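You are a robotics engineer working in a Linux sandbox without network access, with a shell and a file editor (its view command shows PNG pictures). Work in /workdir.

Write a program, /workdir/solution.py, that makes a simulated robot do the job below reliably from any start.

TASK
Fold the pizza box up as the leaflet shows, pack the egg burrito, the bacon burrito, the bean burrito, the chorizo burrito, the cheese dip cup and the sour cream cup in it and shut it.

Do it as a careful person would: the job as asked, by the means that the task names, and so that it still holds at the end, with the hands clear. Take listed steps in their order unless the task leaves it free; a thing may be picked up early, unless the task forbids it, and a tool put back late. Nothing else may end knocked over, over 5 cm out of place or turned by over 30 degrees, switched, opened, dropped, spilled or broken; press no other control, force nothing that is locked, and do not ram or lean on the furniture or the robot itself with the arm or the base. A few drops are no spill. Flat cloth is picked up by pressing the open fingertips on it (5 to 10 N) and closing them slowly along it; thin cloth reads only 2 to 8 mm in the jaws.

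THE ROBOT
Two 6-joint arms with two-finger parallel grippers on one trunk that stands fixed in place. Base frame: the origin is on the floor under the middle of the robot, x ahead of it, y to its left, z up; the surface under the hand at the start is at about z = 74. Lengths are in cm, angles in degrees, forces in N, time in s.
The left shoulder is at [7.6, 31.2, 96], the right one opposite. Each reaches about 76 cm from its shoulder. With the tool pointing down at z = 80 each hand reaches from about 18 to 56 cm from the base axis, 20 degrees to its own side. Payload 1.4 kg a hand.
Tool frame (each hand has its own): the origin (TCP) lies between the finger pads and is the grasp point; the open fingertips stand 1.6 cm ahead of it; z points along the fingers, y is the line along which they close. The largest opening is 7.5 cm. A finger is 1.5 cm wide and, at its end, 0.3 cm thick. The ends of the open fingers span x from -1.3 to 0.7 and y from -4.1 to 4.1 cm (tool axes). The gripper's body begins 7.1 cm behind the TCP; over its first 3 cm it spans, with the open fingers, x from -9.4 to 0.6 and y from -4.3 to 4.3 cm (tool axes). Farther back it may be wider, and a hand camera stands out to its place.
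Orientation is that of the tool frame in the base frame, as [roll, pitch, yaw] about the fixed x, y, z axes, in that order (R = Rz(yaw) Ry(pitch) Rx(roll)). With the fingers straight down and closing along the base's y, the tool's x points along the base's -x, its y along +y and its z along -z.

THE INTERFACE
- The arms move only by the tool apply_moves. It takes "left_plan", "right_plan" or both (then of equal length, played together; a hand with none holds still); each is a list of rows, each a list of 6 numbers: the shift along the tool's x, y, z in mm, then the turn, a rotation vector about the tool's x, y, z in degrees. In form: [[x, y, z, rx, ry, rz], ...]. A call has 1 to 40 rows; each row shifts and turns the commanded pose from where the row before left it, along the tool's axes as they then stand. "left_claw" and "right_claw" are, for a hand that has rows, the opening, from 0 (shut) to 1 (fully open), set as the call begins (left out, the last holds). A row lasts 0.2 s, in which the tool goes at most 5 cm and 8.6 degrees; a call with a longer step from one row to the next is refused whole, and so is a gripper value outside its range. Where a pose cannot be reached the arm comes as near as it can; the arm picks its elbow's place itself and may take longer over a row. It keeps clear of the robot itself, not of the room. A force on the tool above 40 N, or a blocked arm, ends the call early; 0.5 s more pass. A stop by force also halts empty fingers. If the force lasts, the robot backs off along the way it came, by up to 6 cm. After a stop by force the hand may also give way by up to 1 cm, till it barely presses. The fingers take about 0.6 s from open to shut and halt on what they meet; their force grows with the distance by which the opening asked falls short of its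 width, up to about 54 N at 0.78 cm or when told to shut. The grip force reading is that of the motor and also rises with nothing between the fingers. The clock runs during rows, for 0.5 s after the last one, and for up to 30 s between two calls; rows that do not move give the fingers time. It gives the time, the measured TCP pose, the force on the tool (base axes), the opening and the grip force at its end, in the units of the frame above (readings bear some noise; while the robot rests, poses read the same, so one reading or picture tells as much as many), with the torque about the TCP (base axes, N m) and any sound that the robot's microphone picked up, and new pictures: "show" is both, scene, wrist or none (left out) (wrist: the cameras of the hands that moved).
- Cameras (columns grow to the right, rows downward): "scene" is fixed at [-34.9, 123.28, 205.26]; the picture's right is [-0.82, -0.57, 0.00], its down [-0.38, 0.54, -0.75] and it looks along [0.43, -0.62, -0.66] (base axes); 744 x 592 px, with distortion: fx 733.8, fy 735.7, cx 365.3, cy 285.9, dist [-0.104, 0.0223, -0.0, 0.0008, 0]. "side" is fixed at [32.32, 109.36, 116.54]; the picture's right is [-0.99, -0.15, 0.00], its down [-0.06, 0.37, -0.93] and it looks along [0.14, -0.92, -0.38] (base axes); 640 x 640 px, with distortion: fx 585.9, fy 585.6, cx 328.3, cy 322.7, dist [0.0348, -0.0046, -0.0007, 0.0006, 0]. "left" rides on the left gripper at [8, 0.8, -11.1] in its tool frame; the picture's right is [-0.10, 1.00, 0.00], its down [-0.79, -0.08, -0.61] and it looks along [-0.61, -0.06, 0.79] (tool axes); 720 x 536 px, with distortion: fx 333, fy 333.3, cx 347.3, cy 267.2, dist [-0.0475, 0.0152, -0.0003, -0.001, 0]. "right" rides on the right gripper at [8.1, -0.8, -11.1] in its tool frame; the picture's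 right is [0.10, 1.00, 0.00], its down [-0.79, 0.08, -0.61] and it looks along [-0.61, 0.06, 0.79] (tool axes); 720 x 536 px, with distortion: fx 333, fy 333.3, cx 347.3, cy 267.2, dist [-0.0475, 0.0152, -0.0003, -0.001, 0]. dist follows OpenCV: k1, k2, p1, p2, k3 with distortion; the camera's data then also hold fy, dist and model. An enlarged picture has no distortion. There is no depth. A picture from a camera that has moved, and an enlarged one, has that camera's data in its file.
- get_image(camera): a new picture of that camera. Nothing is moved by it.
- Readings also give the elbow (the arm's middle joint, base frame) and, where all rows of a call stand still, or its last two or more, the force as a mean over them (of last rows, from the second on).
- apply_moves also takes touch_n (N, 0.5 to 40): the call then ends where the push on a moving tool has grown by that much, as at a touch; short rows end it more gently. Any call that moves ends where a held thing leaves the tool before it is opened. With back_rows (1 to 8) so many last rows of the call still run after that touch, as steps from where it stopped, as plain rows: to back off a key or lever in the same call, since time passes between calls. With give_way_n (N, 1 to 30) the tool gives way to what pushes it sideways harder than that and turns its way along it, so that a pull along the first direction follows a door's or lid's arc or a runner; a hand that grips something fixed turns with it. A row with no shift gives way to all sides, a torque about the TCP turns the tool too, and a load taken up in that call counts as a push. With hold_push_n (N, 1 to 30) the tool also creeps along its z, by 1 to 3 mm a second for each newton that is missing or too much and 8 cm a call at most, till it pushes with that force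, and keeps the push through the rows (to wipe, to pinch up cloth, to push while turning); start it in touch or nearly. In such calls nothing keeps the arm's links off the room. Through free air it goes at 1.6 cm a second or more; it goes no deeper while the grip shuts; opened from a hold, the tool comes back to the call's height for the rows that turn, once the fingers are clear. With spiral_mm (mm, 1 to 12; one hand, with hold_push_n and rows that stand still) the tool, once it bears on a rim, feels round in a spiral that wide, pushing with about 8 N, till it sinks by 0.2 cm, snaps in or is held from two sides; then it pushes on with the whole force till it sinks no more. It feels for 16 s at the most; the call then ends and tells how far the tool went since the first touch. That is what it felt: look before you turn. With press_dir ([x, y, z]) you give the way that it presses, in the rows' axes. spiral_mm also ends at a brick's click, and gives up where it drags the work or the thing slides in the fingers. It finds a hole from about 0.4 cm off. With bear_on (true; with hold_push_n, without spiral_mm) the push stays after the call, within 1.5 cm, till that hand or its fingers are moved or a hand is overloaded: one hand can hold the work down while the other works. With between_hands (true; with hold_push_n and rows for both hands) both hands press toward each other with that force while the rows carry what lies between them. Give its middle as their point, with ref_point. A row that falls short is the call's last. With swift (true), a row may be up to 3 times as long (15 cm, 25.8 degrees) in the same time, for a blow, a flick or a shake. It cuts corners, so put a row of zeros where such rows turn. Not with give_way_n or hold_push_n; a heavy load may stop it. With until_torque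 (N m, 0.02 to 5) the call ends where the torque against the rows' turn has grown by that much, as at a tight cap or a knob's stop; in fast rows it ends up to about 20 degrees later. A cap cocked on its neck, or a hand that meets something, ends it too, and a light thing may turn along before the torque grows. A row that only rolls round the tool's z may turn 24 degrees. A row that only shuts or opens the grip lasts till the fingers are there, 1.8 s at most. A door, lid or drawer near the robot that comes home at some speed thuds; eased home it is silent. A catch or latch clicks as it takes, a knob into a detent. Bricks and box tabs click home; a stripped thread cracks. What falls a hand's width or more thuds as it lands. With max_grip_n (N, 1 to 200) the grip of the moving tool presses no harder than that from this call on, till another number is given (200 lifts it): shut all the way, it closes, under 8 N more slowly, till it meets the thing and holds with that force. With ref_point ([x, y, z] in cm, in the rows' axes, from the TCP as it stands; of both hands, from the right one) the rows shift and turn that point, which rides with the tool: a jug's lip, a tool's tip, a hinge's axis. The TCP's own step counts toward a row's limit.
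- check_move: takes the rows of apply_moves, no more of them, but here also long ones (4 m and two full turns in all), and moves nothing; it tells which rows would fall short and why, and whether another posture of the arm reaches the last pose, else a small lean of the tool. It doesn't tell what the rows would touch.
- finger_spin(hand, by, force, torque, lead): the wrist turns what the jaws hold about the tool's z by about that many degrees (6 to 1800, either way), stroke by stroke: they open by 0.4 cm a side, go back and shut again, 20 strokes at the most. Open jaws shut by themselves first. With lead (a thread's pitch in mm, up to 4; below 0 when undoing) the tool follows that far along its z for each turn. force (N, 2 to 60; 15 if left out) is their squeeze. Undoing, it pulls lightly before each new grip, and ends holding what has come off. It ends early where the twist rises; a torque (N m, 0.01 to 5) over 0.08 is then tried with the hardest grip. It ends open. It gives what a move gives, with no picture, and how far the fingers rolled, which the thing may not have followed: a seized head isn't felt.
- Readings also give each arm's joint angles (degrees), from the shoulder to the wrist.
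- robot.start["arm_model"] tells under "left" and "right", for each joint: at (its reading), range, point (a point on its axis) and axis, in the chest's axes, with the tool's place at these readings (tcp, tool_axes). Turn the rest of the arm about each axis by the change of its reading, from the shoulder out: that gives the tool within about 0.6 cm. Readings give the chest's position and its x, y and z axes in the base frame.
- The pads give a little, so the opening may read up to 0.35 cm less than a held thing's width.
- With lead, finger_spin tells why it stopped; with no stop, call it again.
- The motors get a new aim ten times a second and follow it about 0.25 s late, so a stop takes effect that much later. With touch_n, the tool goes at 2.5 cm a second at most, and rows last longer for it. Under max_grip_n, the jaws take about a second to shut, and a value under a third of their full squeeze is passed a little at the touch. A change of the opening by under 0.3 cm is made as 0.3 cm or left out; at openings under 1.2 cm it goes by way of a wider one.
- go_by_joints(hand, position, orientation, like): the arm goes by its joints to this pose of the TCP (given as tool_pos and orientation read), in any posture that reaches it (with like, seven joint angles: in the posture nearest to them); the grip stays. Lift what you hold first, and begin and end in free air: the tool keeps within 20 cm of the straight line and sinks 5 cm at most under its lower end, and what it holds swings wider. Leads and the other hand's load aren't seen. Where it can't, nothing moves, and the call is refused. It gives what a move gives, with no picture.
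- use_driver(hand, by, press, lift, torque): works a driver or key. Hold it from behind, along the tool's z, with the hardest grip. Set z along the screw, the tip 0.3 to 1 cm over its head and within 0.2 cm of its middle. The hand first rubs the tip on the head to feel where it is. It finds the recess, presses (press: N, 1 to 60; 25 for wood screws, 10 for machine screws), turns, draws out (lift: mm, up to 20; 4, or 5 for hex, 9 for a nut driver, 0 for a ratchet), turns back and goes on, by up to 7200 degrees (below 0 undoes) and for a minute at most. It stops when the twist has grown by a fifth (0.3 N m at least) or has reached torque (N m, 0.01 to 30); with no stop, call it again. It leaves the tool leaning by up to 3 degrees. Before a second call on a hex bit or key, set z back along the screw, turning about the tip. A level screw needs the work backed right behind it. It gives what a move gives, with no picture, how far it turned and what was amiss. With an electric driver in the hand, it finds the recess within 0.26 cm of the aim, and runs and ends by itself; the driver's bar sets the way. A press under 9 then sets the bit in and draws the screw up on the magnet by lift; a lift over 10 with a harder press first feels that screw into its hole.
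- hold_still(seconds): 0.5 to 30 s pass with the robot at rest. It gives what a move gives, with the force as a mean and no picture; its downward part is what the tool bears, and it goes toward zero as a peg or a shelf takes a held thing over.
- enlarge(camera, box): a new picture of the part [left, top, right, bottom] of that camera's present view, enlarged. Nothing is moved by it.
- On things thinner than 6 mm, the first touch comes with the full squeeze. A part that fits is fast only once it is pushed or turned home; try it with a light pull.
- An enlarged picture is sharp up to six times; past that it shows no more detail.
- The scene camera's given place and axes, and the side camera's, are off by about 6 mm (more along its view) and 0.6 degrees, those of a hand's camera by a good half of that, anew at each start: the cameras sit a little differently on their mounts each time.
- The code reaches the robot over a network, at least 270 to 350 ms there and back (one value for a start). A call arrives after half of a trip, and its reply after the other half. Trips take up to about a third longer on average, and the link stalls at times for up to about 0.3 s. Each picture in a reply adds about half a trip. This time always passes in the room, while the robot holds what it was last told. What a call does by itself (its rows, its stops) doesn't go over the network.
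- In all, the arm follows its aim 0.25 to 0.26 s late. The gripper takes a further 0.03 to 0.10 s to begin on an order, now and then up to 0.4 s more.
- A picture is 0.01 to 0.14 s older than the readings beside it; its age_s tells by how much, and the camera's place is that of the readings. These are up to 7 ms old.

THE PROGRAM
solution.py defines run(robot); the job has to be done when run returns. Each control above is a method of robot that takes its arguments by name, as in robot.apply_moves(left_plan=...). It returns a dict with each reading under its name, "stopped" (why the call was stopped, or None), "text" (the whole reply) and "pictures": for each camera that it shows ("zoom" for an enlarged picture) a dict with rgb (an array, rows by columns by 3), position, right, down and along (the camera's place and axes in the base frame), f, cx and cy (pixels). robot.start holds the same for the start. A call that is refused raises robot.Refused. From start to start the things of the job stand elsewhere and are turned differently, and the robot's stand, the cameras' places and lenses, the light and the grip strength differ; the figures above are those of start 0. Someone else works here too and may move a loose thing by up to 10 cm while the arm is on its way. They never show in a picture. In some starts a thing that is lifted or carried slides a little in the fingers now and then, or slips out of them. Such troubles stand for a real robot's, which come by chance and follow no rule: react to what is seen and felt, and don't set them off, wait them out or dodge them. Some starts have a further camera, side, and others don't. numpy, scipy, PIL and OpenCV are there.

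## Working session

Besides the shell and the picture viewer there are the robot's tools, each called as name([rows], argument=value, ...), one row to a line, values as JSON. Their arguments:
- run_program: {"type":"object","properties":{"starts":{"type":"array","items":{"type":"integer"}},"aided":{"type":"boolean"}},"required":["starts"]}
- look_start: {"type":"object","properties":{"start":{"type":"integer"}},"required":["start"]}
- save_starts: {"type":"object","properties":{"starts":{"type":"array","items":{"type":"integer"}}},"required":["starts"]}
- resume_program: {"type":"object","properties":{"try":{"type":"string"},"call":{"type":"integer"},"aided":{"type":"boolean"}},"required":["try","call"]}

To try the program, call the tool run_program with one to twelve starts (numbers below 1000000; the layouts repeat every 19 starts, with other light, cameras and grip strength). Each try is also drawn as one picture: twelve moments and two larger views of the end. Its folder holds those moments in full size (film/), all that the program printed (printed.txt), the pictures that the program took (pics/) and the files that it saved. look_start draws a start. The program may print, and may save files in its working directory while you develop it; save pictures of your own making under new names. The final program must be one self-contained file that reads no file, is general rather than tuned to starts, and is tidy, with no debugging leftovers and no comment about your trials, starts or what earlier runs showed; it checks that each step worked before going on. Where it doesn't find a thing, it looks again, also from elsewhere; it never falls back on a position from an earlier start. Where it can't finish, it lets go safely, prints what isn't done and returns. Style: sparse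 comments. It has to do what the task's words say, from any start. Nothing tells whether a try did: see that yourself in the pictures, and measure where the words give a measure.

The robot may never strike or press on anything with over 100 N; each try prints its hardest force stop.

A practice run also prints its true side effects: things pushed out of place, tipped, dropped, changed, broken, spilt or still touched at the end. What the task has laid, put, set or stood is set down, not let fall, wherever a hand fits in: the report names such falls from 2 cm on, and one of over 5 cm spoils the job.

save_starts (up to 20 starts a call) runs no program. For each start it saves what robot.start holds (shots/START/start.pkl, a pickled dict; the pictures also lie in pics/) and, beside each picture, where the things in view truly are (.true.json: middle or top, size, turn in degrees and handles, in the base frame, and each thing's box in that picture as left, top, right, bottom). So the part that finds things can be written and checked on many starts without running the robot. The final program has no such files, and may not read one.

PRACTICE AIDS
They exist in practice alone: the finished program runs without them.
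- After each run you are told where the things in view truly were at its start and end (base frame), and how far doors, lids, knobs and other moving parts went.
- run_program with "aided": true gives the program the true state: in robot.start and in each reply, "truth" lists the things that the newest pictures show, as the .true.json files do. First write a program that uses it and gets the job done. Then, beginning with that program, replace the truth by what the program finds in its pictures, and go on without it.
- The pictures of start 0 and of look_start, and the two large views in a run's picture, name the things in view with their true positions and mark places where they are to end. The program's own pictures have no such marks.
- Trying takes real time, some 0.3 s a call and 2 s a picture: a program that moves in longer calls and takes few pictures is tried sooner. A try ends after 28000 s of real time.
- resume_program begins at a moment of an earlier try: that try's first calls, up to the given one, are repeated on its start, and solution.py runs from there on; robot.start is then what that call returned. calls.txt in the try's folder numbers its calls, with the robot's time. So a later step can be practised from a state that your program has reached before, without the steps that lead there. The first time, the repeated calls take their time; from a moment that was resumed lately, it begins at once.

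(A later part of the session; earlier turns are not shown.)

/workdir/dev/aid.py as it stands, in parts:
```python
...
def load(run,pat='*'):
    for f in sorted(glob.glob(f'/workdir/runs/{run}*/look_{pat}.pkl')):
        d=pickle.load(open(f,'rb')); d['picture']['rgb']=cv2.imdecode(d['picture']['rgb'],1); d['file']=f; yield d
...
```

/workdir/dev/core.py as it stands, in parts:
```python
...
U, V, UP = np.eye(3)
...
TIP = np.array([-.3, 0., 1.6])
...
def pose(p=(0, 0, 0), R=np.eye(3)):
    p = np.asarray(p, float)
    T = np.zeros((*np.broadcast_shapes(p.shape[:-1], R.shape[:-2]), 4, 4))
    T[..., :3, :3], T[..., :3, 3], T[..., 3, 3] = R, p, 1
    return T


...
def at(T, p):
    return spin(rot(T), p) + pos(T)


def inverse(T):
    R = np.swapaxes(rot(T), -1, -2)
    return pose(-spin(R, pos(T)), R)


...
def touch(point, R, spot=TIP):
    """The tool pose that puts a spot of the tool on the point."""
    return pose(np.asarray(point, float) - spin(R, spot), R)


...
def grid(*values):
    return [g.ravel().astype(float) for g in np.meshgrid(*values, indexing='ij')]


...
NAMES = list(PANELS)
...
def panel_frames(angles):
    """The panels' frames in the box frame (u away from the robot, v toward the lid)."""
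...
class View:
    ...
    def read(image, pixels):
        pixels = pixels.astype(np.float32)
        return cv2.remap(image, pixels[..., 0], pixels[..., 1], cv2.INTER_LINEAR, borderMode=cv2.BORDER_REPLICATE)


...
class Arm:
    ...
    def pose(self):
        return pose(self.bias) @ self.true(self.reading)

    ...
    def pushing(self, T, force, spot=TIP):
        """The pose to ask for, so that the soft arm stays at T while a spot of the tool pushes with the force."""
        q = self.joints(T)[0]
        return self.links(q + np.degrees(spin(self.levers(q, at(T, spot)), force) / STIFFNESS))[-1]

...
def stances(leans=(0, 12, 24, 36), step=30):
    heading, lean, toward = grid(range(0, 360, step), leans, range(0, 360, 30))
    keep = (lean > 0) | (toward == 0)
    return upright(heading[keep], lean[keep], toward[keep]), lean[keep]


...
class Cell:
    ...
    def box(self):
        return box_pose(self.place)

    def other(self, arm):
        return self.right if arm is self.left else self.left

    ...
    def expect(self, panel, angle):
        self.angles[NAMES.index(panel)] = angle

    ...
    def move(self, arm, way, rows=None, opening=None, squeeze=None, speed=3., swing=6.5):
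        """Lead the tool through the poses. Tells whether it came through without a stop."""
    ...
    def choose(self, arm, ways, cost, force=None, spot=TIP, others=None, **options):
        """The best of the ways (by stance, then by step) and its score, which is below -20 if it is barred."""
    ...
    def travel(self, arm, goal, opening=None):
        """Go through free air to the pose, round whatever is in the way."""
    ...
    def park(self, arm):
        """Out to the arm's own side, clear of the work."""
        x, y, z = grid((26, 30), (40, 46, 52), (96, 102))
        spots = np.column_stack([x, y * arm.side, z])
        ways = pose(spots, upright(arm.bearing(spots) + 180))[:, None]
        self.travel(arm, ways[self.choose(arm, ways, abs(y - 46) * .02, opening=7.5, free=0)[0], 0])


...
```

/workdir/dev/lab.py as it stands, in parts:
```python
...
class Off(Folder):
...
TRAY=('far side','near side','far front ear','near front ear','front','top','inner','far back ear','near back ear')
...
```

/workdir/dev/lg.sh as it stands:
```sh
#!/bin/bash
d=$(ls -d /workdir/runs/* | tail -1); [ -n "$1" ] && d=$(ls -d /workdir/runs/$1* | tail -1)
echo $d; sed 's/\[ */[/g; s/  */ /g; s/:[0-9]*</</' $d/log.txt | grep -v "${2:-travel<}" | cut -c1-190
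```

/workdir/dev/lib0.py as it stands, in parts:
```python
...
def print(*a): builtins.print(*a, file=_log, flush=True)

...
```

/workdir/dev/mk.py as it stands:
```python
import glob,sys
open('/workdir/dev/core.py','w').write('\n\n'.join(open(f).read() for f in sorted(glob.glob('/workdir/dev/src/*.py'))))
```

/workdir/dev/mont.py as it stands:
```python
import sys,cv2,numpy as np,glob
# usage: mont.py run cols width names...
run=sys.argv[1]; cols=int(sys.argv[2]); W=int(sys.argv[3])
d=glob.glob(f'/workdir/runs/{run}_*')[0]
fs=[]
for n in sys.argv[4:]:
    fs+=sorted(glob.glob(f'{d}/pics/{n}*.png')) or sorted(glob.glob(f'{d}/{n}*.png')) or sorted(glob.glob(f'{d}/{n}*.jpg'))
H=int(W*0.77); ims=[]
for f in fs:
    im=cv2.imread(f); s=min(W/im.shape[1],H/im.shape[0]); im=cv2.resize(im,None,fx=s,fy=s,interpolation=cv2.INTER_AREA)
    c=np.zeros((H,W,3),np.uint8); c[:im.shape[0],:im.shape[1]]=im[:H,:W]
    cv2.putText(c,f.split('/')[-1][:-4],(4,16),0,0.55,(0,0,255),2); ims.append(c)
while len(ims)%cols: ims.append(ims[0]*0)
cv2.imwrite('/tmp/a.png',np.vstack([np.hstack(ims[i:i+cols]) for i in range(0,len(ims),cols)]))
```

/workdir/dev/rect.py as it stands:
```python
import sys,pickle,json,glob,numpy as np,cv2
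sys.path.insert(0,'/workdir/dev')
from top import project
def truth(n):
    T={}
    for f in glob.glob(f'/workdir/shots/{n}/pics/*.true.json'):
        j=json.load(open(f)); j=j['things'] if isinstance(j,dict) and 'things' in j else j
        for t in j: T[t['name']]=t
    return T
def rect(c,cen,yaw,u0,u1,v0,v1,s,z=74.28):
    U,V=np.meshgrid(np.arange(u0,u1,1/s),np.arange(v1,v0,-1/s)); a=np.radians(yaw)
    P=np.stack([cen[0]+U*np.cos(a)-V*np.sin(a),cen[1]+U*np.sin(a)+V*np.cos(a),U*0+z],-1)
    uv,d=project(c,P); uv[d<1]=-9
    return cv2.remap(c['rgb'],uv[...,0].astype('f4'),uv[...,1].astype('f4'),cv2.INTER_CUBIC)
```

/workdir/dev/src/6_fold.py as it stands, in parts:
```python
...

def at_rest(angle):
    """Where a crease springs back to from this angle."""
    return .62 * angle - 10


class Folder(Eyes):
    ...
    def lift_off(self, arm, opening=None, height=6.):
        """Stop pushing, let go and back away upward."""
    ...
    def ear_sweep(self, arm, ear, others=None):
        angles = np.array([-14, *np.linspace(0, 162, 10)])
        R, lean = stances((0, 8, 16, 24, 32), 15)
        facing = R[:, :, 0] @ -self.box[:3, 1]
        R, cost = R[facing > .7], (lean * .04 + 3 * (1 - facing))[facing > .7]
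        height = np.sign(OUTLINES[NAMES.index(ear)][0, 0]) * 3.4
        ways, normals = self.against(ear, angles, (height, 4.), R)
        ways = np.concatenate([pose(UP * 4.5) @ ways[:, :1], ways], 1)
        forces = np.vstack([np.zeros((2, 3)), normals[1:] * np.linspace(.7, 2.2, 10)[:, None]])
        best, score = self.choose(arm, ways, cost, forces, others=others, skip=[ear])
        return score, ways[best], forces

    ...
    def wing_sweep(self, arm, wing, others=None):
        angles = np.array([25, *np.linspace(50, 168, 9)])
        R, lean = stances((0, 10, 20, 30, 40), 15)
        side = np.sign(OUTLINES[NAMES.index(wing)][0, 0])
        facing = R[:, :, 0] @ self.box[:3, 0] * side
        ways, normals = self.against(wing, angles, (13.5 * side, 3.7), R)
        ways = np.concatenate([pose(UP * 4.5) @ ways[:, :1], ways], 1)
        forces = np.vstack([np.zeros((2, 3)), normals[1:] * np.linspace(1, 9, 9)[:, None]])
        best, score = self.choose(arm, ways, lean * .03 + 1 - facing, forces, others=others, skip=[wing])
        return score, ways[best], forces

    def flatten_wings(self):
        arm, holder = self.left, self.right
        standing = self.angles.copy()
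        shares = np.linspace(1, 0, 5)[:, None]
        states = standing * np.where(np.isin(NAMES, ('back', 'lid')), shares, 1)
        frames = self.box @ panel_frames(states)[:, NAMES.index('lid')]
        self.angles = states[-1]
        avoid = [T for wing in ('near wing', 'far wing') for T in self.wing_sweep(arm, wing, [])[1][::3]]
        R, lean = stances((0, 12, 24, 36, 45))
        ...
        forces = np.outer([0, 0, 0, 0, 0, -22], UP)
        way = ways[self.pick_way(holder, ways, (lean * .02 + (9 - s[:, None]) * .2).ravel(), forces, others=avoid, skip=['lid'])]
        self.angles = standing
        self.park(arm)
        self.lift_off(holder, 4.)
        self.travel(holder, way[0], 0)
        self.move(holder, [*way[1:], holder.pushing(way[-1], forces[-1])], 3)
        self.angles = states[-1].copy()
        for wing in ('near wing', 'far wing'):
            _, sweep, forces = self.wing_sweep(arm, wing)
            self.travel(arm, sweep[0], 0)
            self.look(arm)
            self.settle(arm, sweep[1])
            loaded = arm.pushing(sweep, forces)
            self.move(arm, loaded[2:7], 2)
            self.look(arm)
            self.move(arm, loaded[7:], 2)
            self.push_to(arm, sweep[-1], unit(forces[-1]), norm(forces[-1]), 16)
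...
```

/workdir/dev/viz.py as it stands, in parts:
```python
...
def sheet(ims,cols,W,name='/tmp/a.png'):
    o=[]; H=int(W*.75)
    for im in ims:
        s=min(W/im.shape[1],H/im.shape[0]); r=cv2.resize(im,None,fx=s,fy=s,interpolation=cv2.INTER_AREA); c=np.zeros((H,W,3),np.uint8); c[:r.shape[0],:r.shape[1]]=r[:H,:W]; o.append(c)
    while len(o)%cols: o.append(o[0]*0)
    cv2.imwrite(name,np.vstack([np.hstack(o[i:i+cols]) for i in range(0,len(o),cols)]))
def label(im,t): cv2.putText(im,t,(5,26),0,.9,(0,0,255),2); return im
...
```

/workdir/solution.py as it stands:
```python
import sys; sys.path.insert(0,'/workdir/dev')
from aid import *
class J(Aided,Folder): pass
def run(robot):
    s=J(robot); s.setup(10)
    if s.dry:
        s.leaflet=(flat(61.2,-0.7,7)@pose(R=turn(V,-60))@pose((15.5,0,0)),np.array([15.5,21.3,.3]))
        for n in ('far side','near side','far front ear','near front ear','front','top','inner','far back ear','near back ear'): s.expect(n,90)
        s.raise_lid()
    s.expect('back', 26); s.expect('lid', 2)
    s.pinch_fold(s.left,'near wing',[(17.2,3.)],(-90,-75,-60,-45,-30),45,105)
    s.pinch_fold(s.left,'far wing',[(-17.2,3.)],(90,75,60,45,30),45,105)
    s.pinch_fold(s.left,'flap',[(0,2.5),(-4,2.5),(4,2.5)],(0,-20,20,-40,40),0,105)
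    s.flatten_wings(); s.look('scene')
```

```bash
cd /workdir; python3 - <<'E'
p='/workdir/dev/src/6_fold.py'; s=open(p).read()
a=s.index("    def flatten_wings(self):"); b=s.index("        for wing in ('near wing', 'far wing'):\n            _, sweep")
s=s[:a]+"""    def lid_press_way(self, holder):
        \"\"\"The way of a shut hand that presses the lid flat on the table, clear of the hand at the wings.\"\"\"
        standing = self.angles
        states = standing * np.where(np.isin(NAMES, ('back', 'lid')), np.linspace(1, 0, 5)[:, None], 1)
        frames = self.box @ panel_frames(states)[:, NAMES.index('lid')]
        self.angles = states[-1]
        sweeps = [self.wing_sweep(self.other(holder), wing, []) for wing in WINGS]
        R, lean = stances((0, 12, 24, 36, 45))
        u, s = grid((0, -2, 2), (9, 6, 3))
        spots = at(frames, np.column_stack([u, s, u * 0 + .2])[:, None])
        spots = np.concatenate([spots[:, :1] + UP * 4, spots], 1)
        ways = touch(spots[:, None], R[:, None]).reshape(-1, 6, 4, 4)
        best, score = self.choose(holder, ways[:, [0, -1]], (lean * .02 + (9 - s[:, None]) * .2).ravel(), np.outer([0, -22], UP),
                                  others=[T for sweep in sweeps for T in sweep[1][1::3]], skip=['lid'])
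        self.angles = standing
        return min(score, *(sweep[0] for sweep in sweeps)), ways[best]

    def flatten_wings(self):
        arm, holder = self.left, self.right
        _, way = self.lid_press_way(holder)
        self.park(arm)
        self.lift_off(holder, 4.)
        self.travel(holder, way[0], 0)
        self.move(holder, [*way[1:], holder.pushing(way[-1], -UP * 22)], 3)
        self.expect('back', 0)
        self.expect('lid', 0)
"""+s[b:]
s=s.replace("for wing in ('near wing', 'far wing'):\n            _, sweep","for wing in WINGS:\n            _, sweep")
s=s.replace("def at_rest(angle):","WINGS = ('near wing', 'far wing')\n\n\ndef at_rest(angle):")
open(p,'w').write(s)
E
python3 dev/mk.py
cat > /tmp/t.py <<'E'
from lab import *
import time
for x,y,yaw in ((39,-6,0),(39,-13,0),(39,-18,0),(36,-13,-5),(33,-13,-10),(33,-18,-10),(42,-13,5)):
    s=Off((x,y,yaw),TRAY,back=26,lid=2,near_wing=55,far_wing=55,flap=55); t=time.time()
    sc,way=s.lid_press_way(s.right); s.expect('back',0); s.expect('lid',0)
    print(x,y,yaw,round(sc,1),at(inverse(s.box)@way[-1],TIP),way[-1,:3,2],way[-1,:3,0],round(time.time()-t,1))
    for w in WINGS:
        sc,sw,f=s.wing_sweep(s.left,w,[way[-1]]); print('   ',w,round(sc,1),sw[-1,:3,2],sw[-1,:3,0],at(inverse(s.box)@sw[[1,2,5,-1]],TIP).round(1).tolist())
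E
dev/py /tmp/t.py
```

```text
39 -6 0 -1.3 [ 2.  22.2  0.4] [ 0.   0.7 -0.7] [-1.  0.  0.] 5.1
    near wing -0.4 [ 0. -0. -1.] [0. 1. 0.] [[-15.6, 29.7, -3.7], [-13.4, 29.7, 1.9], [-10.0, 29.7, 3.9], [-6.1, 29.7, 1.1]]
    far wing 0.7 [ 0.1 -0.2 -1. ] [-1.  -0.  -0.1] [[15.3, 29.7, -3.1], [13.8, 29.7, 1.5], [10.4, 29.7, 3.9], [6.2, 29.7, 1.4]]
39 -13 0 -1.3 [ 2.  22.2  0.4] [ 0.   0.7 -0.7] [-1.  0.  0.] 4.9
    near wing -0.4 [ 0. -0. -1.] [0. 1. 0.] [[-15.6, 29.7, -3.7], [-13.4, 29.7, 1.9], [-10.0, 29.7, 3.9], [-6.1, 29.7, 1.1]]
    far wing 0.7 [ 0.1 -0.2 -1. ] [-1.  -0.  -0.1] [[15.3, 29.7, -3.1], [13.8, 29.7, 1.5], [10.4, 29.7, 3.9], [6.2, 29.7, 1.4]]
39 -18 0 -1.0 [ 2.  22.2  0.4] [-0.3  0.5 -0.8] [-1.  -0.1  0.3] 4.9
    near wing -0.4 [ 0. -0. -1.] [0. 1. 0.] [[-15.6, 29.7, -3.7], [-13.4, 29.7, 1.9], [-10.0, 29.7, 3.9], [-6.1, 29.7, 1.1]]
    far wing 0.4 [ 0.2 -0.1 -1. ] [-1.  -0.3 -0.1] [[15.4, 29.7, -3.4], [14.1, 29.7, 1.3], [10.6, 29.7, 3.9], [6.2, 29.7, 1.4]]
36 -13 -5 -0.9 [ 2.  19.2  0.4] [-0.3  0.5 -0.8] [-0.9 -0.5 -0. ] 5.4
    near wing -0.6 [-0. -0. -1.] [0. 1. 0.] [[-15.6, 29.7, -3.8], [-13.8, 29.7, 1.6], [-10.1, 29.7, 3.9], [-6.1, 29.7, 1.1]]
    far wing 0.7 [ 0.1 -0.2 -1. ] [-1.  -0.  -0.1] [[15.3, 29.7, -3.2], [13.8, 29.7, 1.6], [10.5, 29.7, 3.9], [6.2, 29.7, 1.4]]
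33 -13 -10 -0.3 [ 2.  22.2  0.4] [ 0.   0.6 -0.8] [-1.  0.  0.] 4.8
    near wing -0.3 [ 0.  0. -1.] [-0. -1.  0.] [[-15.6, 29.7, -3.7], [-13.8, 29.7, 1.6], [-10.1, 29.7, 3.9], [-6.1, 29.7, 1.2]]
    far wing 0.6 [ 0.1 -0.2 -1. ] [-1.  -0.  -0.1] [[15.4, 29.7, -3.2], [14.0, 29.7, 1.3], [10.6, 29.7, 3.9], [6.2, 29.7, 1.4]]
33 -18 -10 -1.2 [ 2.  19.2  0.4] [ 0.   0.6 -0.8] [-0.9 -0.4 -0.3] 5.0
    near wing -0.8 [ 0.  0. -1.] [0. 1. 0.] [[-15.7, 29.7, -4.0], [-13.8, 29.7, 1.5], [-10.1, 29.7, 3.9], [-6.1, 29.7, 1.2]]
    far wing 0.4 [ 0.2 -0.1 -1. ] [-1.  -0.  -0.2] [[15.4, 29.7, -3.4], [14.1, 29.7, 1.3], [10.6, 29.7, 3.9], [6.2, 29.7, 1.4]]
42 -13 5 -1.6 [ 2.  19.2  0.4] [-0.4  0.6 -0.7] [-0.1 -0.8 -0.6] 4.9
    near wing -0.1 [ 0.1  0.2 -1. ] [-0.   1.   0.2] [[-15.1, 29.7, -2.8], [-13.4, 29.7, 1.9], [-10.0, 29.7, 3.9], [-6.1, 29.7, 1.2]]
    far wing 0.6 [ 0.1 -0.2 -1. ] [-1.  -0.  -0.1] [[15.3, 29.7, -3.2], [13.8, 29.7, 1.5], [10.5, 29.7, 3.9], [6.2, 29.7, 1.3]]
```

```bash
cd /workdir; python3 - <<'E'
p='/workdir/dev/src/6_fold.py'; s=open(p).read()
s=s.replace("angles = np.array([25, *np.linspace(50, 168, 9)])","angles = np.linspace(55, 168, 9)")
s=s.replace("""        ways = np.concatenate([pose(UP * 4.5) @ ways[:, :1], ways], 1)
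        forces = np.vstack([np.zeros((2, 3)), normals[1:] * np.linspace(1, 9, 9)[:, None]])
""","""        entry = pose(self.box[:3, 0] * side * -1.8 + np.outer([4.5, 0], UP))
        ways = np.concatenate([entry @ ways[:, :1], ways], 1)
        forces = np.vstack([np.zeros((2, 3)), normals * np.linspace(1, 9, 9)[:, None]])
""")
open(p,'w').write(s)
E
python3 dev/mk.py; dev/py /tmp/t.py | cut -c1-120; python3 dev/dry.py 10 39 -6 0 | tail -3; grep choose /tmp/dry/log.txt
```

```text
39 -6 0 -36.4 [ 2.  19.2  0.4] [ 0.   0.6 -0.8] [-1.  0.  0.] 5.3
    near wing 1.2 [-0.2 -0.1 -1. ] [ 0.  -1.   0.1] [[-15.4, 29.7, 1.9], [-13.6, 29.7, 1.9], [-10.0, 29.7, 3.9], [-6.1, 
    far wing 2.2 [ 0.2 -0.1 -1. ] [-1.  -0.  -0.2] [[15.4, 29.7, 1.9], [13.6, 29.7, 1.9], [10.2, 29.7, 4.0], [6.2, 29.7,
39 -13 0 -35.8 [ 2.  19.2  0.4] [-0.3  0.5 -0.8] [-1.  -0.1  0.3] 5.3
    near wing 1.2 [-0.2 -0.1 -1. ] [-0.   1.  -0.1] [[-15.5, 29.7, 1.9], [-13.7, 29.7, 1.9], [-10.0, 29.7, 3.9], [-6.1, 
    far wing 1.9 [ 0.2 -0.1 -1. ] [-0.9 -0.5 -0.1] [[15.9, 29.7, 1.6], [14.1, 29.7, 1.6], [10.3, 29.7, 4.0], [6.2, 29.7,
39 -18 0 -36.7 [ 2.  19.2  0.4] [ 0.   0.7 -0.7] [-0.9  0.4  0.4] 5.0
    near wing 1.2 [-0.2  0.  -1. ] [ 0.  1. -0.] [[-15.4, 29.7, 1.9], [-13.6, 29.7, 1.9], [-9.8, 29.7, 3.9], [-6.1, 29.7
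    far wing 1.9 [ 0.2 -0.3 -0.9] [-1.  -0.  -0.2] [[15.5, 29.7, 1.9], [13.7, 29.7, 1.9], [10.3, 29.7, 4.0], [6.2, 29.7,
36 -13 -5 -0.0 [ 2.  19.2  0.4] [ 0.   0.4 -0.9] [-1.  0.  0.] 5.5
    near wing 1.0 [-0.2 -0.3 -0.9] [ 0.  -1.   0.3] [[-15.6, 29.7, 1.8], [-13.8, 29.7, 1.8], [-9.9, 29.7, 3.9], [-6.2, 2
    far wing 1.9 [ 0.2 -0.3 -0.9] [-1.  -0.  -0.2] [[15.6, 29.7, 1.8], [13.8, 29.7, 1.8], [10.3, 29.7, 4.0], [6.2, 29.7,
33 -13 -10 -1.2 [ 2.  19.2  0.4] [ 0.   0.4 -0.9] [-1.  0.  0.] 4.4
    near wing 0.9 [-0.2 -0.3 -0.9] [ 0.  -1.   0.3] [[-15.5, 29.7, 1.8], [-13.7, 29.7, 1.8], [-9.9, 29.7, 3.9], [-6.2, 2
    far wing 1.9 [ 0.2 -0.3 -0.9] [-0.9  0.2 -0.2] [[15.6, 29.7, 1.8], [13.8, 29.7, 1.8], [10.3, 29.7, 4.0], [6.2, 29.7,
33 -18 -10 0.8 [ 0.  19.2  0.4] [ 0.   0.4 -0.9] [-1.  0.  0.] 4.7
    near wing 0.9 [-0.2 -0.3 -0.9] [ 0.  -1.   0.3] [[-15.5, 29.7, 1.8], [-13.7, 29.7, 1.8], [-9.9, 29.7, 3.9], [-6.2, 2
    far wing 1.9 [ 0.2 -0.3 -0.9] [-0.9  0.2 -0.2] [[15.6, 29.7, 1.8], [13.8, 29.7, 1.8], [10.3, 29.7, 4.0], [6.2, 29.7,
42 -13 5 -1.4 [ 2.  19.2  0.4] [ 0.   0.6 -0.8] [-0.9 -0.4 -0.3] 4.8
    near wing 1.0 [-0.2 -0.3 -0.9] [-0.   1.  -0.3] [[-16.1, 29.7, 1.5], [-14.3, 29.7, 1.5], [-10.1, 29.7, 3.9], [-6.2, 
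    far wing 1.9 [ 0.2 -0.3 -0.9] [-1.  -0.  -0.2] [[15.5, 29.7, 1.9], [13.7, 29.7, 1.9], [10.3, 29.7, 4.0], [6.2, 29.7,
dry ok 57 calls 145 s sim 11 s cpu
   choose raise_lid l 1.6 z=[0.21, -0.79, -0.57] x=[-0.97, -0.26, 0.0]
   choose park l 2.5 z=[0.0, 0.0, -1.0] x=[-0.78, -0.62, 0.0]
   choose grip_wall r 2.5 z=[0.0, 0.0, -1.0] x=[-1.0, 0.0, 0.0]
   choose pinch_way l 0.4 z=[0.35, -0.6, -0.72] x=[-0.61, -0.73, 0.31]
   choose pinch_way l 0.3 z=[0.15, -0.79, -0.59] x=[-0.71, 0.33, -0.62]
   choose pinch_way l 2.1 z=[0.34, -0.83, -0.44] x=[-0.94, -0.3, -0.16]
   choose wing_sweep l 1.2 z=[-0.15, 0.09, -0.98] x=[0.01, 1.0, 0.09]
   choose wing_sweep l 2.2 z=[0.15, -0.09, -0.98] x=[-0.96, -0.26, -0.12]
   choose lid_press_way r -36.4 z=[0.0, 0.59, -0.81] x=[-1.0, 0.0, 0.0]
   choose park l 2.5 z=[0.0, 0.0, -1.0] x=[-0.78, -0.62, 0.0]
   choose wing_sweep l 1.2 z=[-0.15, 0.09, -0.98] x=[0.01, 1.0, 0.09]
   choose wing_sweep l 2.2 z=[0.15, -0.09, -0.98] x=[-0.96, -0.26, -0.12]
   choose park l 2.5 z=[0.0, 0.0, -1.0] x=[-0.78, -0.62, 0.0]
```

```bash
cd /workdir; python3 - <<'E'
p='/workdir/dev/src/6_fold.py'; s=open(p).read()
s=s.replace("lean * .03 + 1 - facing, forces","lean * .02 - facing + 4 * abs(R[:, :, 2] @ self.box[:3, 1] + .4), forces")
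open(p,'w').write(s)
E
python3 dev/mk.py; dev/py /tmp/t.py | cut -c1-70; python3 dev/dry.py 10 39 -6 0 | tail -3
```

```text
39 -6 0 0.8 [ 0.  19.2  0.4] [ 0.2  0.4 -0.9] [-1.   0.  -0.2] 5.6
    near wing 1.1 [-0.  -0.3 -0.9] [ 0.   0.9 -0.3] [[-15.1, 29.7, 2.1
    far wing 2.7 [ 0.3 -0.4 -0.9] [-1.  -0.1 -0.3] [[15.9, 29.7, 1.6],
39 -13 0 0.8 [ 0.  19.2  0.4] [ 0.2  0.4 -0.9] [-1.   0.  -0.2] 5.7
    near wing 1.1 [-0.  -0.3 -0.9] [ 0.   0.9 -0.3] [[-15.1, 29.7, 2.1
    far wing 2.7 [ 0.3 -0.4 -0.9] [-1.  -0.1 -0.3] [[15.9, 29.7, 1.6],
39 -18 0 0.8 [ 0.  19.2  0.4] [ 0.2  0.4 -0.9] [-1.   0.  -0.2] 5.0
    near wing 1.1 [-0.  -0.3 -0.9] [ 0.   0.9 -0.3] [[-15.1, 29.7, 2.1
    far wing 2.7 [ 0.3 -0.4 -0.9] [-1.  -0.1 -0.3] [[15.9, 29.7, 1.6],
36 -13 -5 1.2 [ 2.  22.2  0.4] [ 0.   0.4 -0.9] [-1.  0.  0.] 5.7
    near wing 1.7 [-0.2 -0.3 -0.9] [ 0.  -1.   0.3] [[-15.6, 29.7, 1.8
    far wing 2.8 [ 0.3 -0.4 -0.9] [-1.  -0.1 -0.3] [[16.0, 29.7, 1.5],
33 -13 -10 0.8 [ 0.  19.2  0.4] [ 0.   0.4 -0.9] [-1.  0.  0.] 4.9
    near wing 1.8 [-0.2 -0.3 -0.9] [ 0.  -1.   0.3] [[-15.5, 29.7, 1.8
    far wing 2.8 [ 0.3 -0.4 -0.9] [-1.  -0.1 -0.3] [[16.5, 29.7, 1.2],
33 -18 -10 0.8 [ 0.  19.2  0.4] [ 0.   0.4 -0.9] [-1.  0.  0.] 5.1
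    near wing 1.8 [-0.2 -0.3 -0.9] [ 0.  -1.   0.3] [[-15.5, 29.7, 1.8
    far wing 2.8 [ 0.3 -0.4 -0.9] [-1.  -0.1 -0.3] [[16.5, 29.7, 1.2],
42 -13 5 0.7 [ 2.  19.2  0.4] [ 0.   0.4 -0.9] [-0.9 -0.5 -0.2] 5.5
    near wing 1.6 [-0.3 -0.4 -0.9] [-0.1  0.9 -0.4] [[-17.1, 29.7, 0.7
    far wing 2.7 [ 0.2 -0.3 -0.9] [-1.  -0.  -0.2] [[15.5, 29.7, 1.9],
dry ok 58 calls 144 s sim 13 s cpu
```

resume_program(try="062_start10", call=260, aided=true)

```text
start 10: the program ran to its end; ended at 617 s after 68 calls; force stops 0; side effects: none; picture: runs/063_start10/film.png
truly, at the start (base frame, cm): pizza box middle [39.1, -0.7, 74.1], turned 25.0 degrees; egg burrito middle [30.6, -44.4, 75.8], turned -110.0 degrees; pizza box inside top [39.0, -0.6, 74.3], turned 25.0 degrees; bacon burrito middle [26.3, -29.7, 75.8], turned 110.0 degrees; bean burrito middle [58.6, -35.5, 75.8], turned 59.0 degrees; chorizo burrito middle [43.3, -40.5, 75.8], turned 118.0 degrees; cheese dip cup middle [61.8, 28.2, 75.7], turned -179.0 degrees; sour cream cup middle [72.3, 32.2, 75.7], turned -144.0 degrees; pizza box right lid wing middle [38.5, 28.5, 74.1], turned to 0.0 degrees (shut 90.0, open 0.0); pizza box lid flap middle [22.6, 34.4, 74.1], turned to 0.0 degrees (shut 90.0, open 0.0); pizza box lid middle [27.9, 23.1, 74.1], turned to 0.0 degrees (shut 90.0, open 0.0); pizza box right back ear middle [45.2, 16.7, 74.1], turned to 0.0 degrees (shut 90.0, open 0.0); pizza box left lid wing middle [17.0, 18.4, 74.1], turned to 0.0 degrees (shut 90.0, open 0.0); pizza box back wall middle [33.4, 11.4, 74.1], turned to -0.0 degrees (shut 90.0, open 0.0); peg tin middle [38.0, -94.0, 76.2], turned -90.0 degrees; pizza box left front ear middle [33.1, -18.2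, 74.1], turned to -0.0 degrees (shut 90.0, open 0.0)
truly, at the end (base frame, cm): pizza box middle [38.9, -5.8, 74.1], turned 0.0 degrees; egg burrito middle [30.6, -44.4, 75.8], turned -110.0 degrees; pizza box inside top [38.9, -5.6, 74.3], turned 0.0 degrees; bacon burrito middle [26.3, -29.7, 75.8], turned 110.0 degrees; bean burrito middle [58.6, -35.5, 75.8], turned 59.0 degrees; chorizo burrito middle [43.3, -40.5, 75.8], turned 118.0 degrees; cheese dip cup middle [61.8, 28.2, 75.7], turned -179.0 degrees; sour cream cup middle [72.3, 32.2, 75.7], turned -144.0 degrees; pizza box back wall middle [38.9, 7.5, 74.9], turned to 15.6 degrees (shut 90.0, open 0.0); pizza box lid middle [38.9, 19.9, 78.4], turned to 0.2 degrees (shut 90.0, open 0.0); pizza box left back ear middle [31.6, 4.5, 76.9], turned to 91.2 degrees (shut 90.0, open 0.0); pizza box right back ear middle [46.1, 4.6, 76.9], turned to 88.2 degrees (shut 90.0, open 0.0); pizza box left lid wing middle [27.0, 20.3, 78.5], turned to 0.3 degrees (shut 90.0, open 0.0); pizza box right lid wing middle [50.8, 20.3, 78.5], turned to 0.5 degrees (shut 90.0, open 0.0); pizza box lid flap middle [38.9, 30.5, 83.3], turned to 54.1 degrees (shut 90.0, open 0.0); pizza box left side middle [28.7, -5.8, 76.9], turned to 89.5 degrees (shut 90.0, open 0.0)
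truly, parts that move: pizza box right lid wing turns from 90 (shut) to 0 (open) degrees: 0 at the start, 0 to 0.5 on the way, 0.5 at the end; pizza box lid flap turns from 90 (shut) to 0 (open) degrees: 0 at the start, 0 to 105 on the way, 54.1 at the end; pizza box lid turns from 90 (shut) to 0 (open) degrees: 0 at the start, -1.8 to 15.8 on the way, 0.2 at the end; pizza box right back ear turns from 90 (shut) to 0 (open) degrees: 0 at the start, 0 to 166 on the way, 88.2 at the end; pizza box left lid wing turns from 90 (shut) to 0 (open) degrees: 0 at the start, 0 to 0.3 on the way, 0.3 at the end; pizza box back wall turns from 90 (shut) to 0 (open) degrees: -0 at the start, -0.3 to 21.8 on the way, 15.6 at the end; pizza box left front ear turns from 90 (shut) to 0 (open) degrees: -0 at the start, -0 to 89.6 on the way, 89.6 at the end; pizza box wall top turns from 90 (shut) to 0 (open) degrees: 90.9 at the start, 89.6 to 94.4 on the way, 92 at the end
```

```bash
cd /workdir; dev/lg.sh | head -40; python3 dev/mont.py 063 4 400 '26[7-9]' '27*' '28*' '29*'
```

```text
/workdir/runs/063_start10
resumed without state
 choose pinch_way l 0.3 z=[0.34, -0.31, -0.89] x=[-0.5, -0.86, 0.11]
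#4 LOOK l fs=90 ns=90 fbe=89 nbe=91 front=90 top=94 inner=87 back=26 lid=2 [38.9, -5.9, 74.1] 0.0 0
#5 pinch_fold<run:11 l tip=[-11.8 29.6 11.7] F=[-0.4 0.7 0.9] w=6.26 g=0
#6 pinch_fold<run:11 l tip=[-11.9 29.6 11.5] F=[-0.8 1.7 2.7] w=0.00 g=2
#7 LOOK l fs=90 ns=90 fbe=89 nbe=91 front=90 top=94 inner=87 back=26 lid=2 [38.9, -5.9, 74.1] 0.0 0
#8 pinch_fold<run:11 l tip=[-9.2 29.3 12.4] F=[0.5 1.1 1.9] w=0.00 g=1
#9 LOOK l fs=90 ns=90 fbe=89 nbe=91 front=90 top=94 inner=87 back=26 lid=2 [38.9, -5.9, 74.1] 0.0 0
#10 pinch_fold<run:11 l tip=[-11.2 29.6 12.2] F=[-0. -0. 0.4] w=0.00 g=2
#11 set_grip<pinch_fold:845 l tip=[-11.3 29.6 12.2] F=[0.4 -1.2 -2.1] w=2.52 g=0
#12 pinch_fold<run:11 l tip=[-12.3 30.9 16.8] F=[-0.5 0.6 1.2] w=2.52 g=0
#13 LOOK l fs=90 ns=90 fbe=89 nbe=91 front=90 top=94 inner=87 back=26 lid=2 [38.9, -5.9, 74.1] 0.0 0
 choose pinch_way l 0.2 z=[0.15, -0.79, -0.59] x=[-0.71, 0.33, -0.62]
#15 LOOK l fs=90 ns=90 ffe=90 fbe=89 nfe=90 nbe=91 front=90 top=94 inner=87 back=26 lid=2 [38.9, -5.9, 74.1] 0.0 0
#16 pinch_fold<run:12 l tip=[11.9 29.3 12. ] F=[-0.2 -0.2 0.1] w=6.29 g=0
#17 pinch_fold<run:12 l tip=[11.9 29.2 12. ] F=[-0.1 0.1 0.3] w=0.00 g=0
#18 LOOK l fs=90 ns=90 ffe=90 fbe=89 nfe=90 nbe=91 front=90 top=94 inner=87 back=26 lid=2 [38.9, -5.9, 74.1] 0.0 0
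#19 pinch_fold<run:12 l tip=[9.1 28.8 12.8] F=[-0.5 0.4 0.6] w=0.00 g=0
#20 LOOK l fs=90 ns=90 ffe=90 fbe=89 nfe=90 nbe=91 front=90 top=94 inner=87 back=26 lid=2 [38.9, -5.9, 74.1] 0.0 0
#21 pinch_fold<run:12 l tip=[11.6 29.1 12.6] F=[0.2 -0. 0. ] w=0.00 g=0
#22 set_grip<pinch_fold:845 l tip=[11.6 29.1 12.5] F=[0.3 0.1 0.3] w=2.52 g=0
#23 pinch_fold<run:12 l tip=[10.7 33.2 15.1] F=[0.1 0.1 0.6] w=2.52 g=0
#24 LOOK l fs=90 ns=90 ffe=90 fbe=89 nfe=90 nbe=91 front=90 top=94 inner=87 back=26 lid=2 [38.9, -5.9, 74.1] 0.0 0
 choose pinch_way l 2.1 z=[0.34, -0.83, -0.44] x=[-0.94, -0.3, -0.16]
#26 LOOK l fs=90 ns=90 ffe=90 fbe=89 nfe=90 nbe=91 front=90 top=94 inner=87 back=26 lid=2 [38.9, -5.9, 74.1] 0.0 0
#27 pinch_fold<run:13 l tip=[0.3 35.3 12.9] F=[0.1 -0.4 -0.1] w=4.49 g=0
#28 pinch_fold<run:13 l tip=[0.3 35.3 12.9] F=[-0.4 -0.2 0. ] w=0.20 g=34
#29 LOOK l fs=90 ns=90 ffe=90 fbe=89 nfe=90 nbe=91 front=90 top=94 inner=87 back=26 lid=3 flap=2 [38.9, -6.0, 74.1] 0.0 0
#30 pinch_fold<run:13 l tip=[0.6 32.2 13.5] F=[-0.8 0.2 -0. ] w=0.24 g=34
#31 LOOK l fs=90 ns=90 ffe=90 fbe=89 nfe=90 nbe=91 front=90 top=94 inner=87 back=26 lid=5 flap=105 [39.0, -5.9, 74.2] -1.0 0
#32 pinch_fold<run:13 l tip=[-0.5 33.7 14. ] F=[0.3 0. -0.4] w=0.20 g=35
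#33 set_grip<pinch_fold:845 l tip=[-0.5 33.7 14. ] F=[0.3 -0. -0.5] w=2.52 g=0
#34 pinch_fold<run:13 l tip=[-2.1 34.3 18.8] F=[0.1 -0.1 -0.2] w=2.52 g=0
#35 LOOK l fs=90 ns=90 ffe=90 fbe=89 nfe=90 nbe=91 front=90 top=94 inner=87 back=26 lid=2 flap=54 [38.9, -5.9, 74.1] 0.0 0
 choose wing_sweep l 1.7 z=[-0.25, -0.43, -0.87] x=[-0.06, 0.9, -0.43]
 choose wing_sweep l 2.7 z=[0.25, -0.43, -0.87] x=[-0.97, -0.06, -0.25]
 choose lid_press_way r 0.8 z=[0.2, 0.35, -0.91] x=[-0.98, 0.04, -0.2]
 choose park l 2.5 z=[0.0, 0.0, -1.0] x=[-0.78, -0.62, 0.0]
#37 lift_off<flatten_wings:883 r tip=[-0. -10.6 1.8] F=[0.1 0. -0.3] w=0.88 g=39Traceback (most recent call last):
  File "/workdir/dev/mont.py", line 14, in <module>
    cv2.imwrite('/tmp/a.png',np.vstack([np.hstack(ims[i:i+cols]) for i in range(0,len(ims),cols)]))
                             ~~~~~~~~~^^^^^^^^^^^^^^^^^^^^^^^^^^^^^^^^^^^^^^^^^^^^^^^^^^^^^^^^^^^^
    return _nx.concatenate(arrs, 0, dtype=dtype, casting=casting)
           ~~~~~~~~~~~~~~~^^^^^^^^^^^^^^^^^^^^^^^^^^^^^^^^^^^^^^^
ValueError: need at least one array to concatenate
```

View /tmp/a.png

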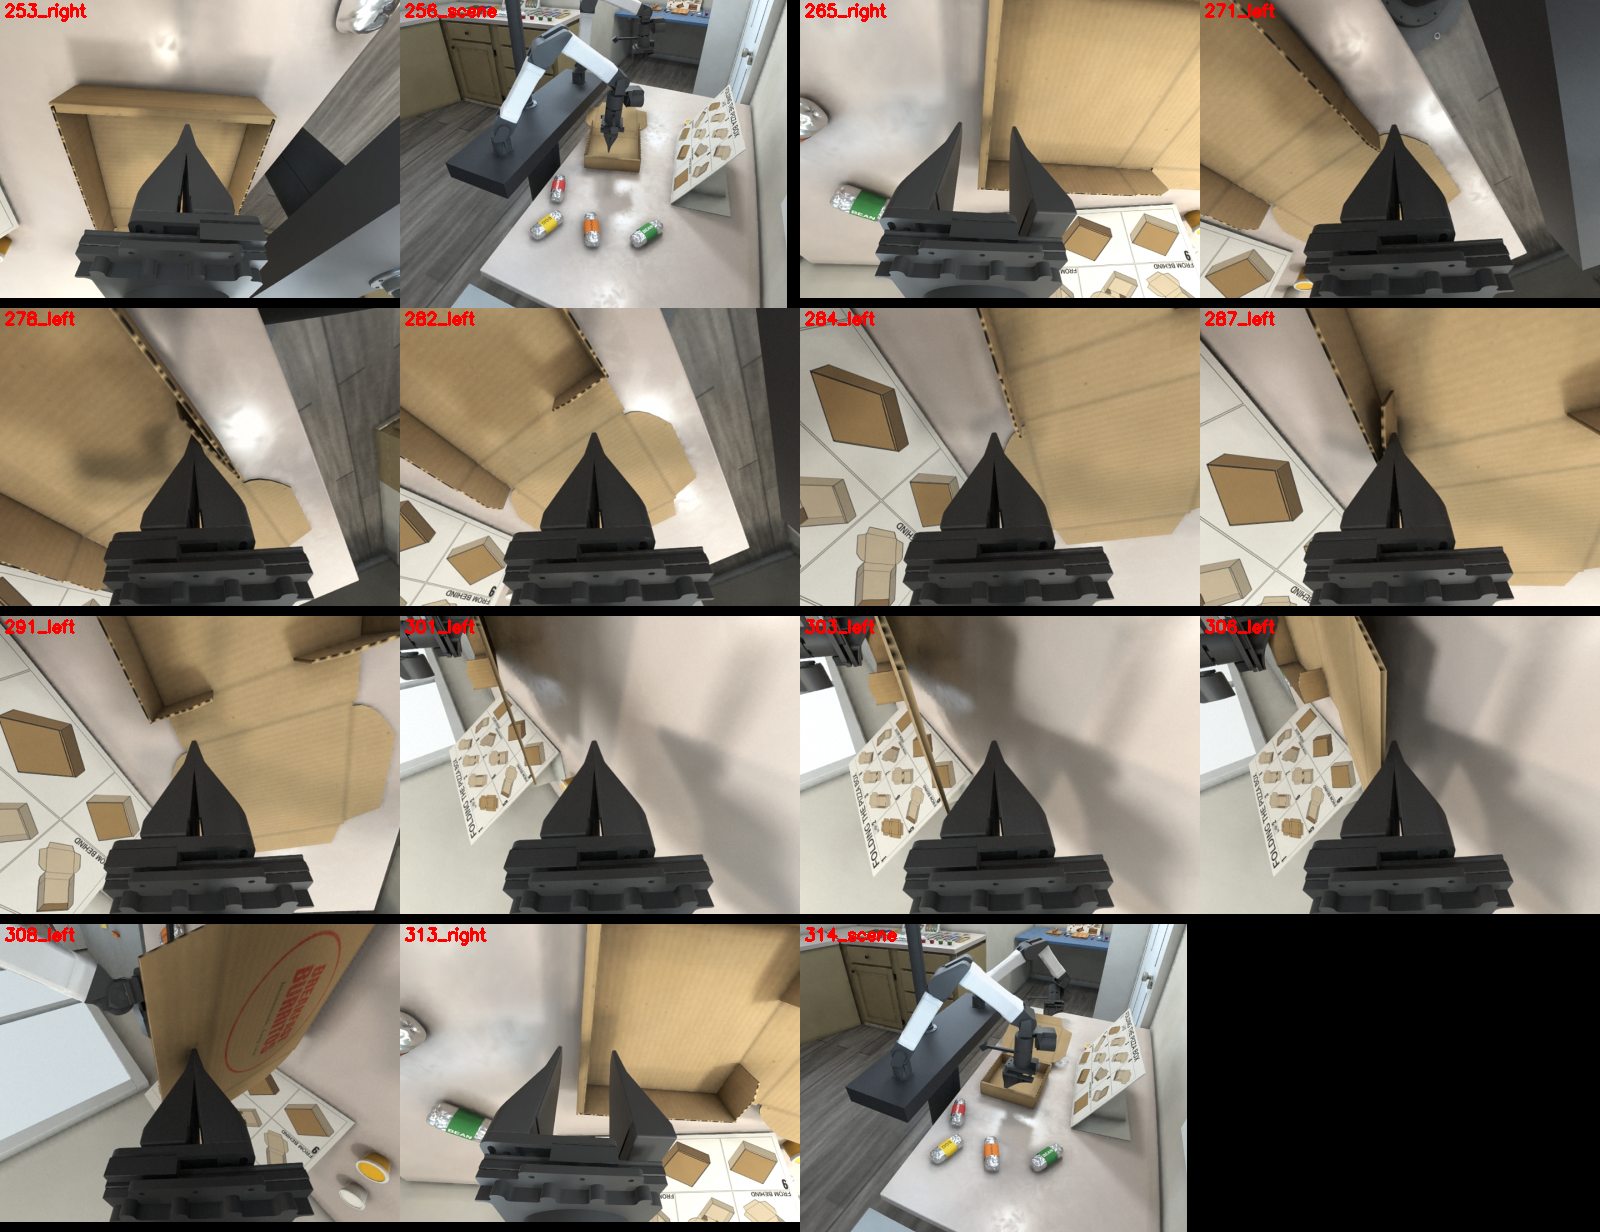

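```bash
cd /workdir; cat > dev/m <<'E'
#!/usr/bin/env python3
# usage: m [run] [first:last] [cols] [width]  -> /tmp/a.png from look_*.pkl
import sys,glob,pickle,cv2,numpy as np
sys.path.insert(0,'/workdir/dev')
from viz import sheet,label
a=sys.argv[1:]+[None]*4
d=sorted(glob.glob(f'/workdir/runs/{a[0] if a[0] not in(None,"-") else ""}*'))[-1]
lo,hi=map(int,(a[1] or '0:9999').split(':')); ims=[]
for f in sorted(glob.glob(d+'/look_*.pkl')):
    n=int(f[-8:-4])
    if lo<=n<=hi:
        x=pickle.load(open(f,'rb')); ims.append(label(np.ascontiguousarray(cv2.imdecode(x['picture']['rgb'],1)[...,::-1]),f"{n} {x['camera'][0]}"))
sheet(ims,int(a[2] or 4),int(a[3] or 360)); print(d,len(ims))
E
chmod +x dev/m; dev/m 063 0:35
```

```text
/workdir/runs/063_start10 12
```

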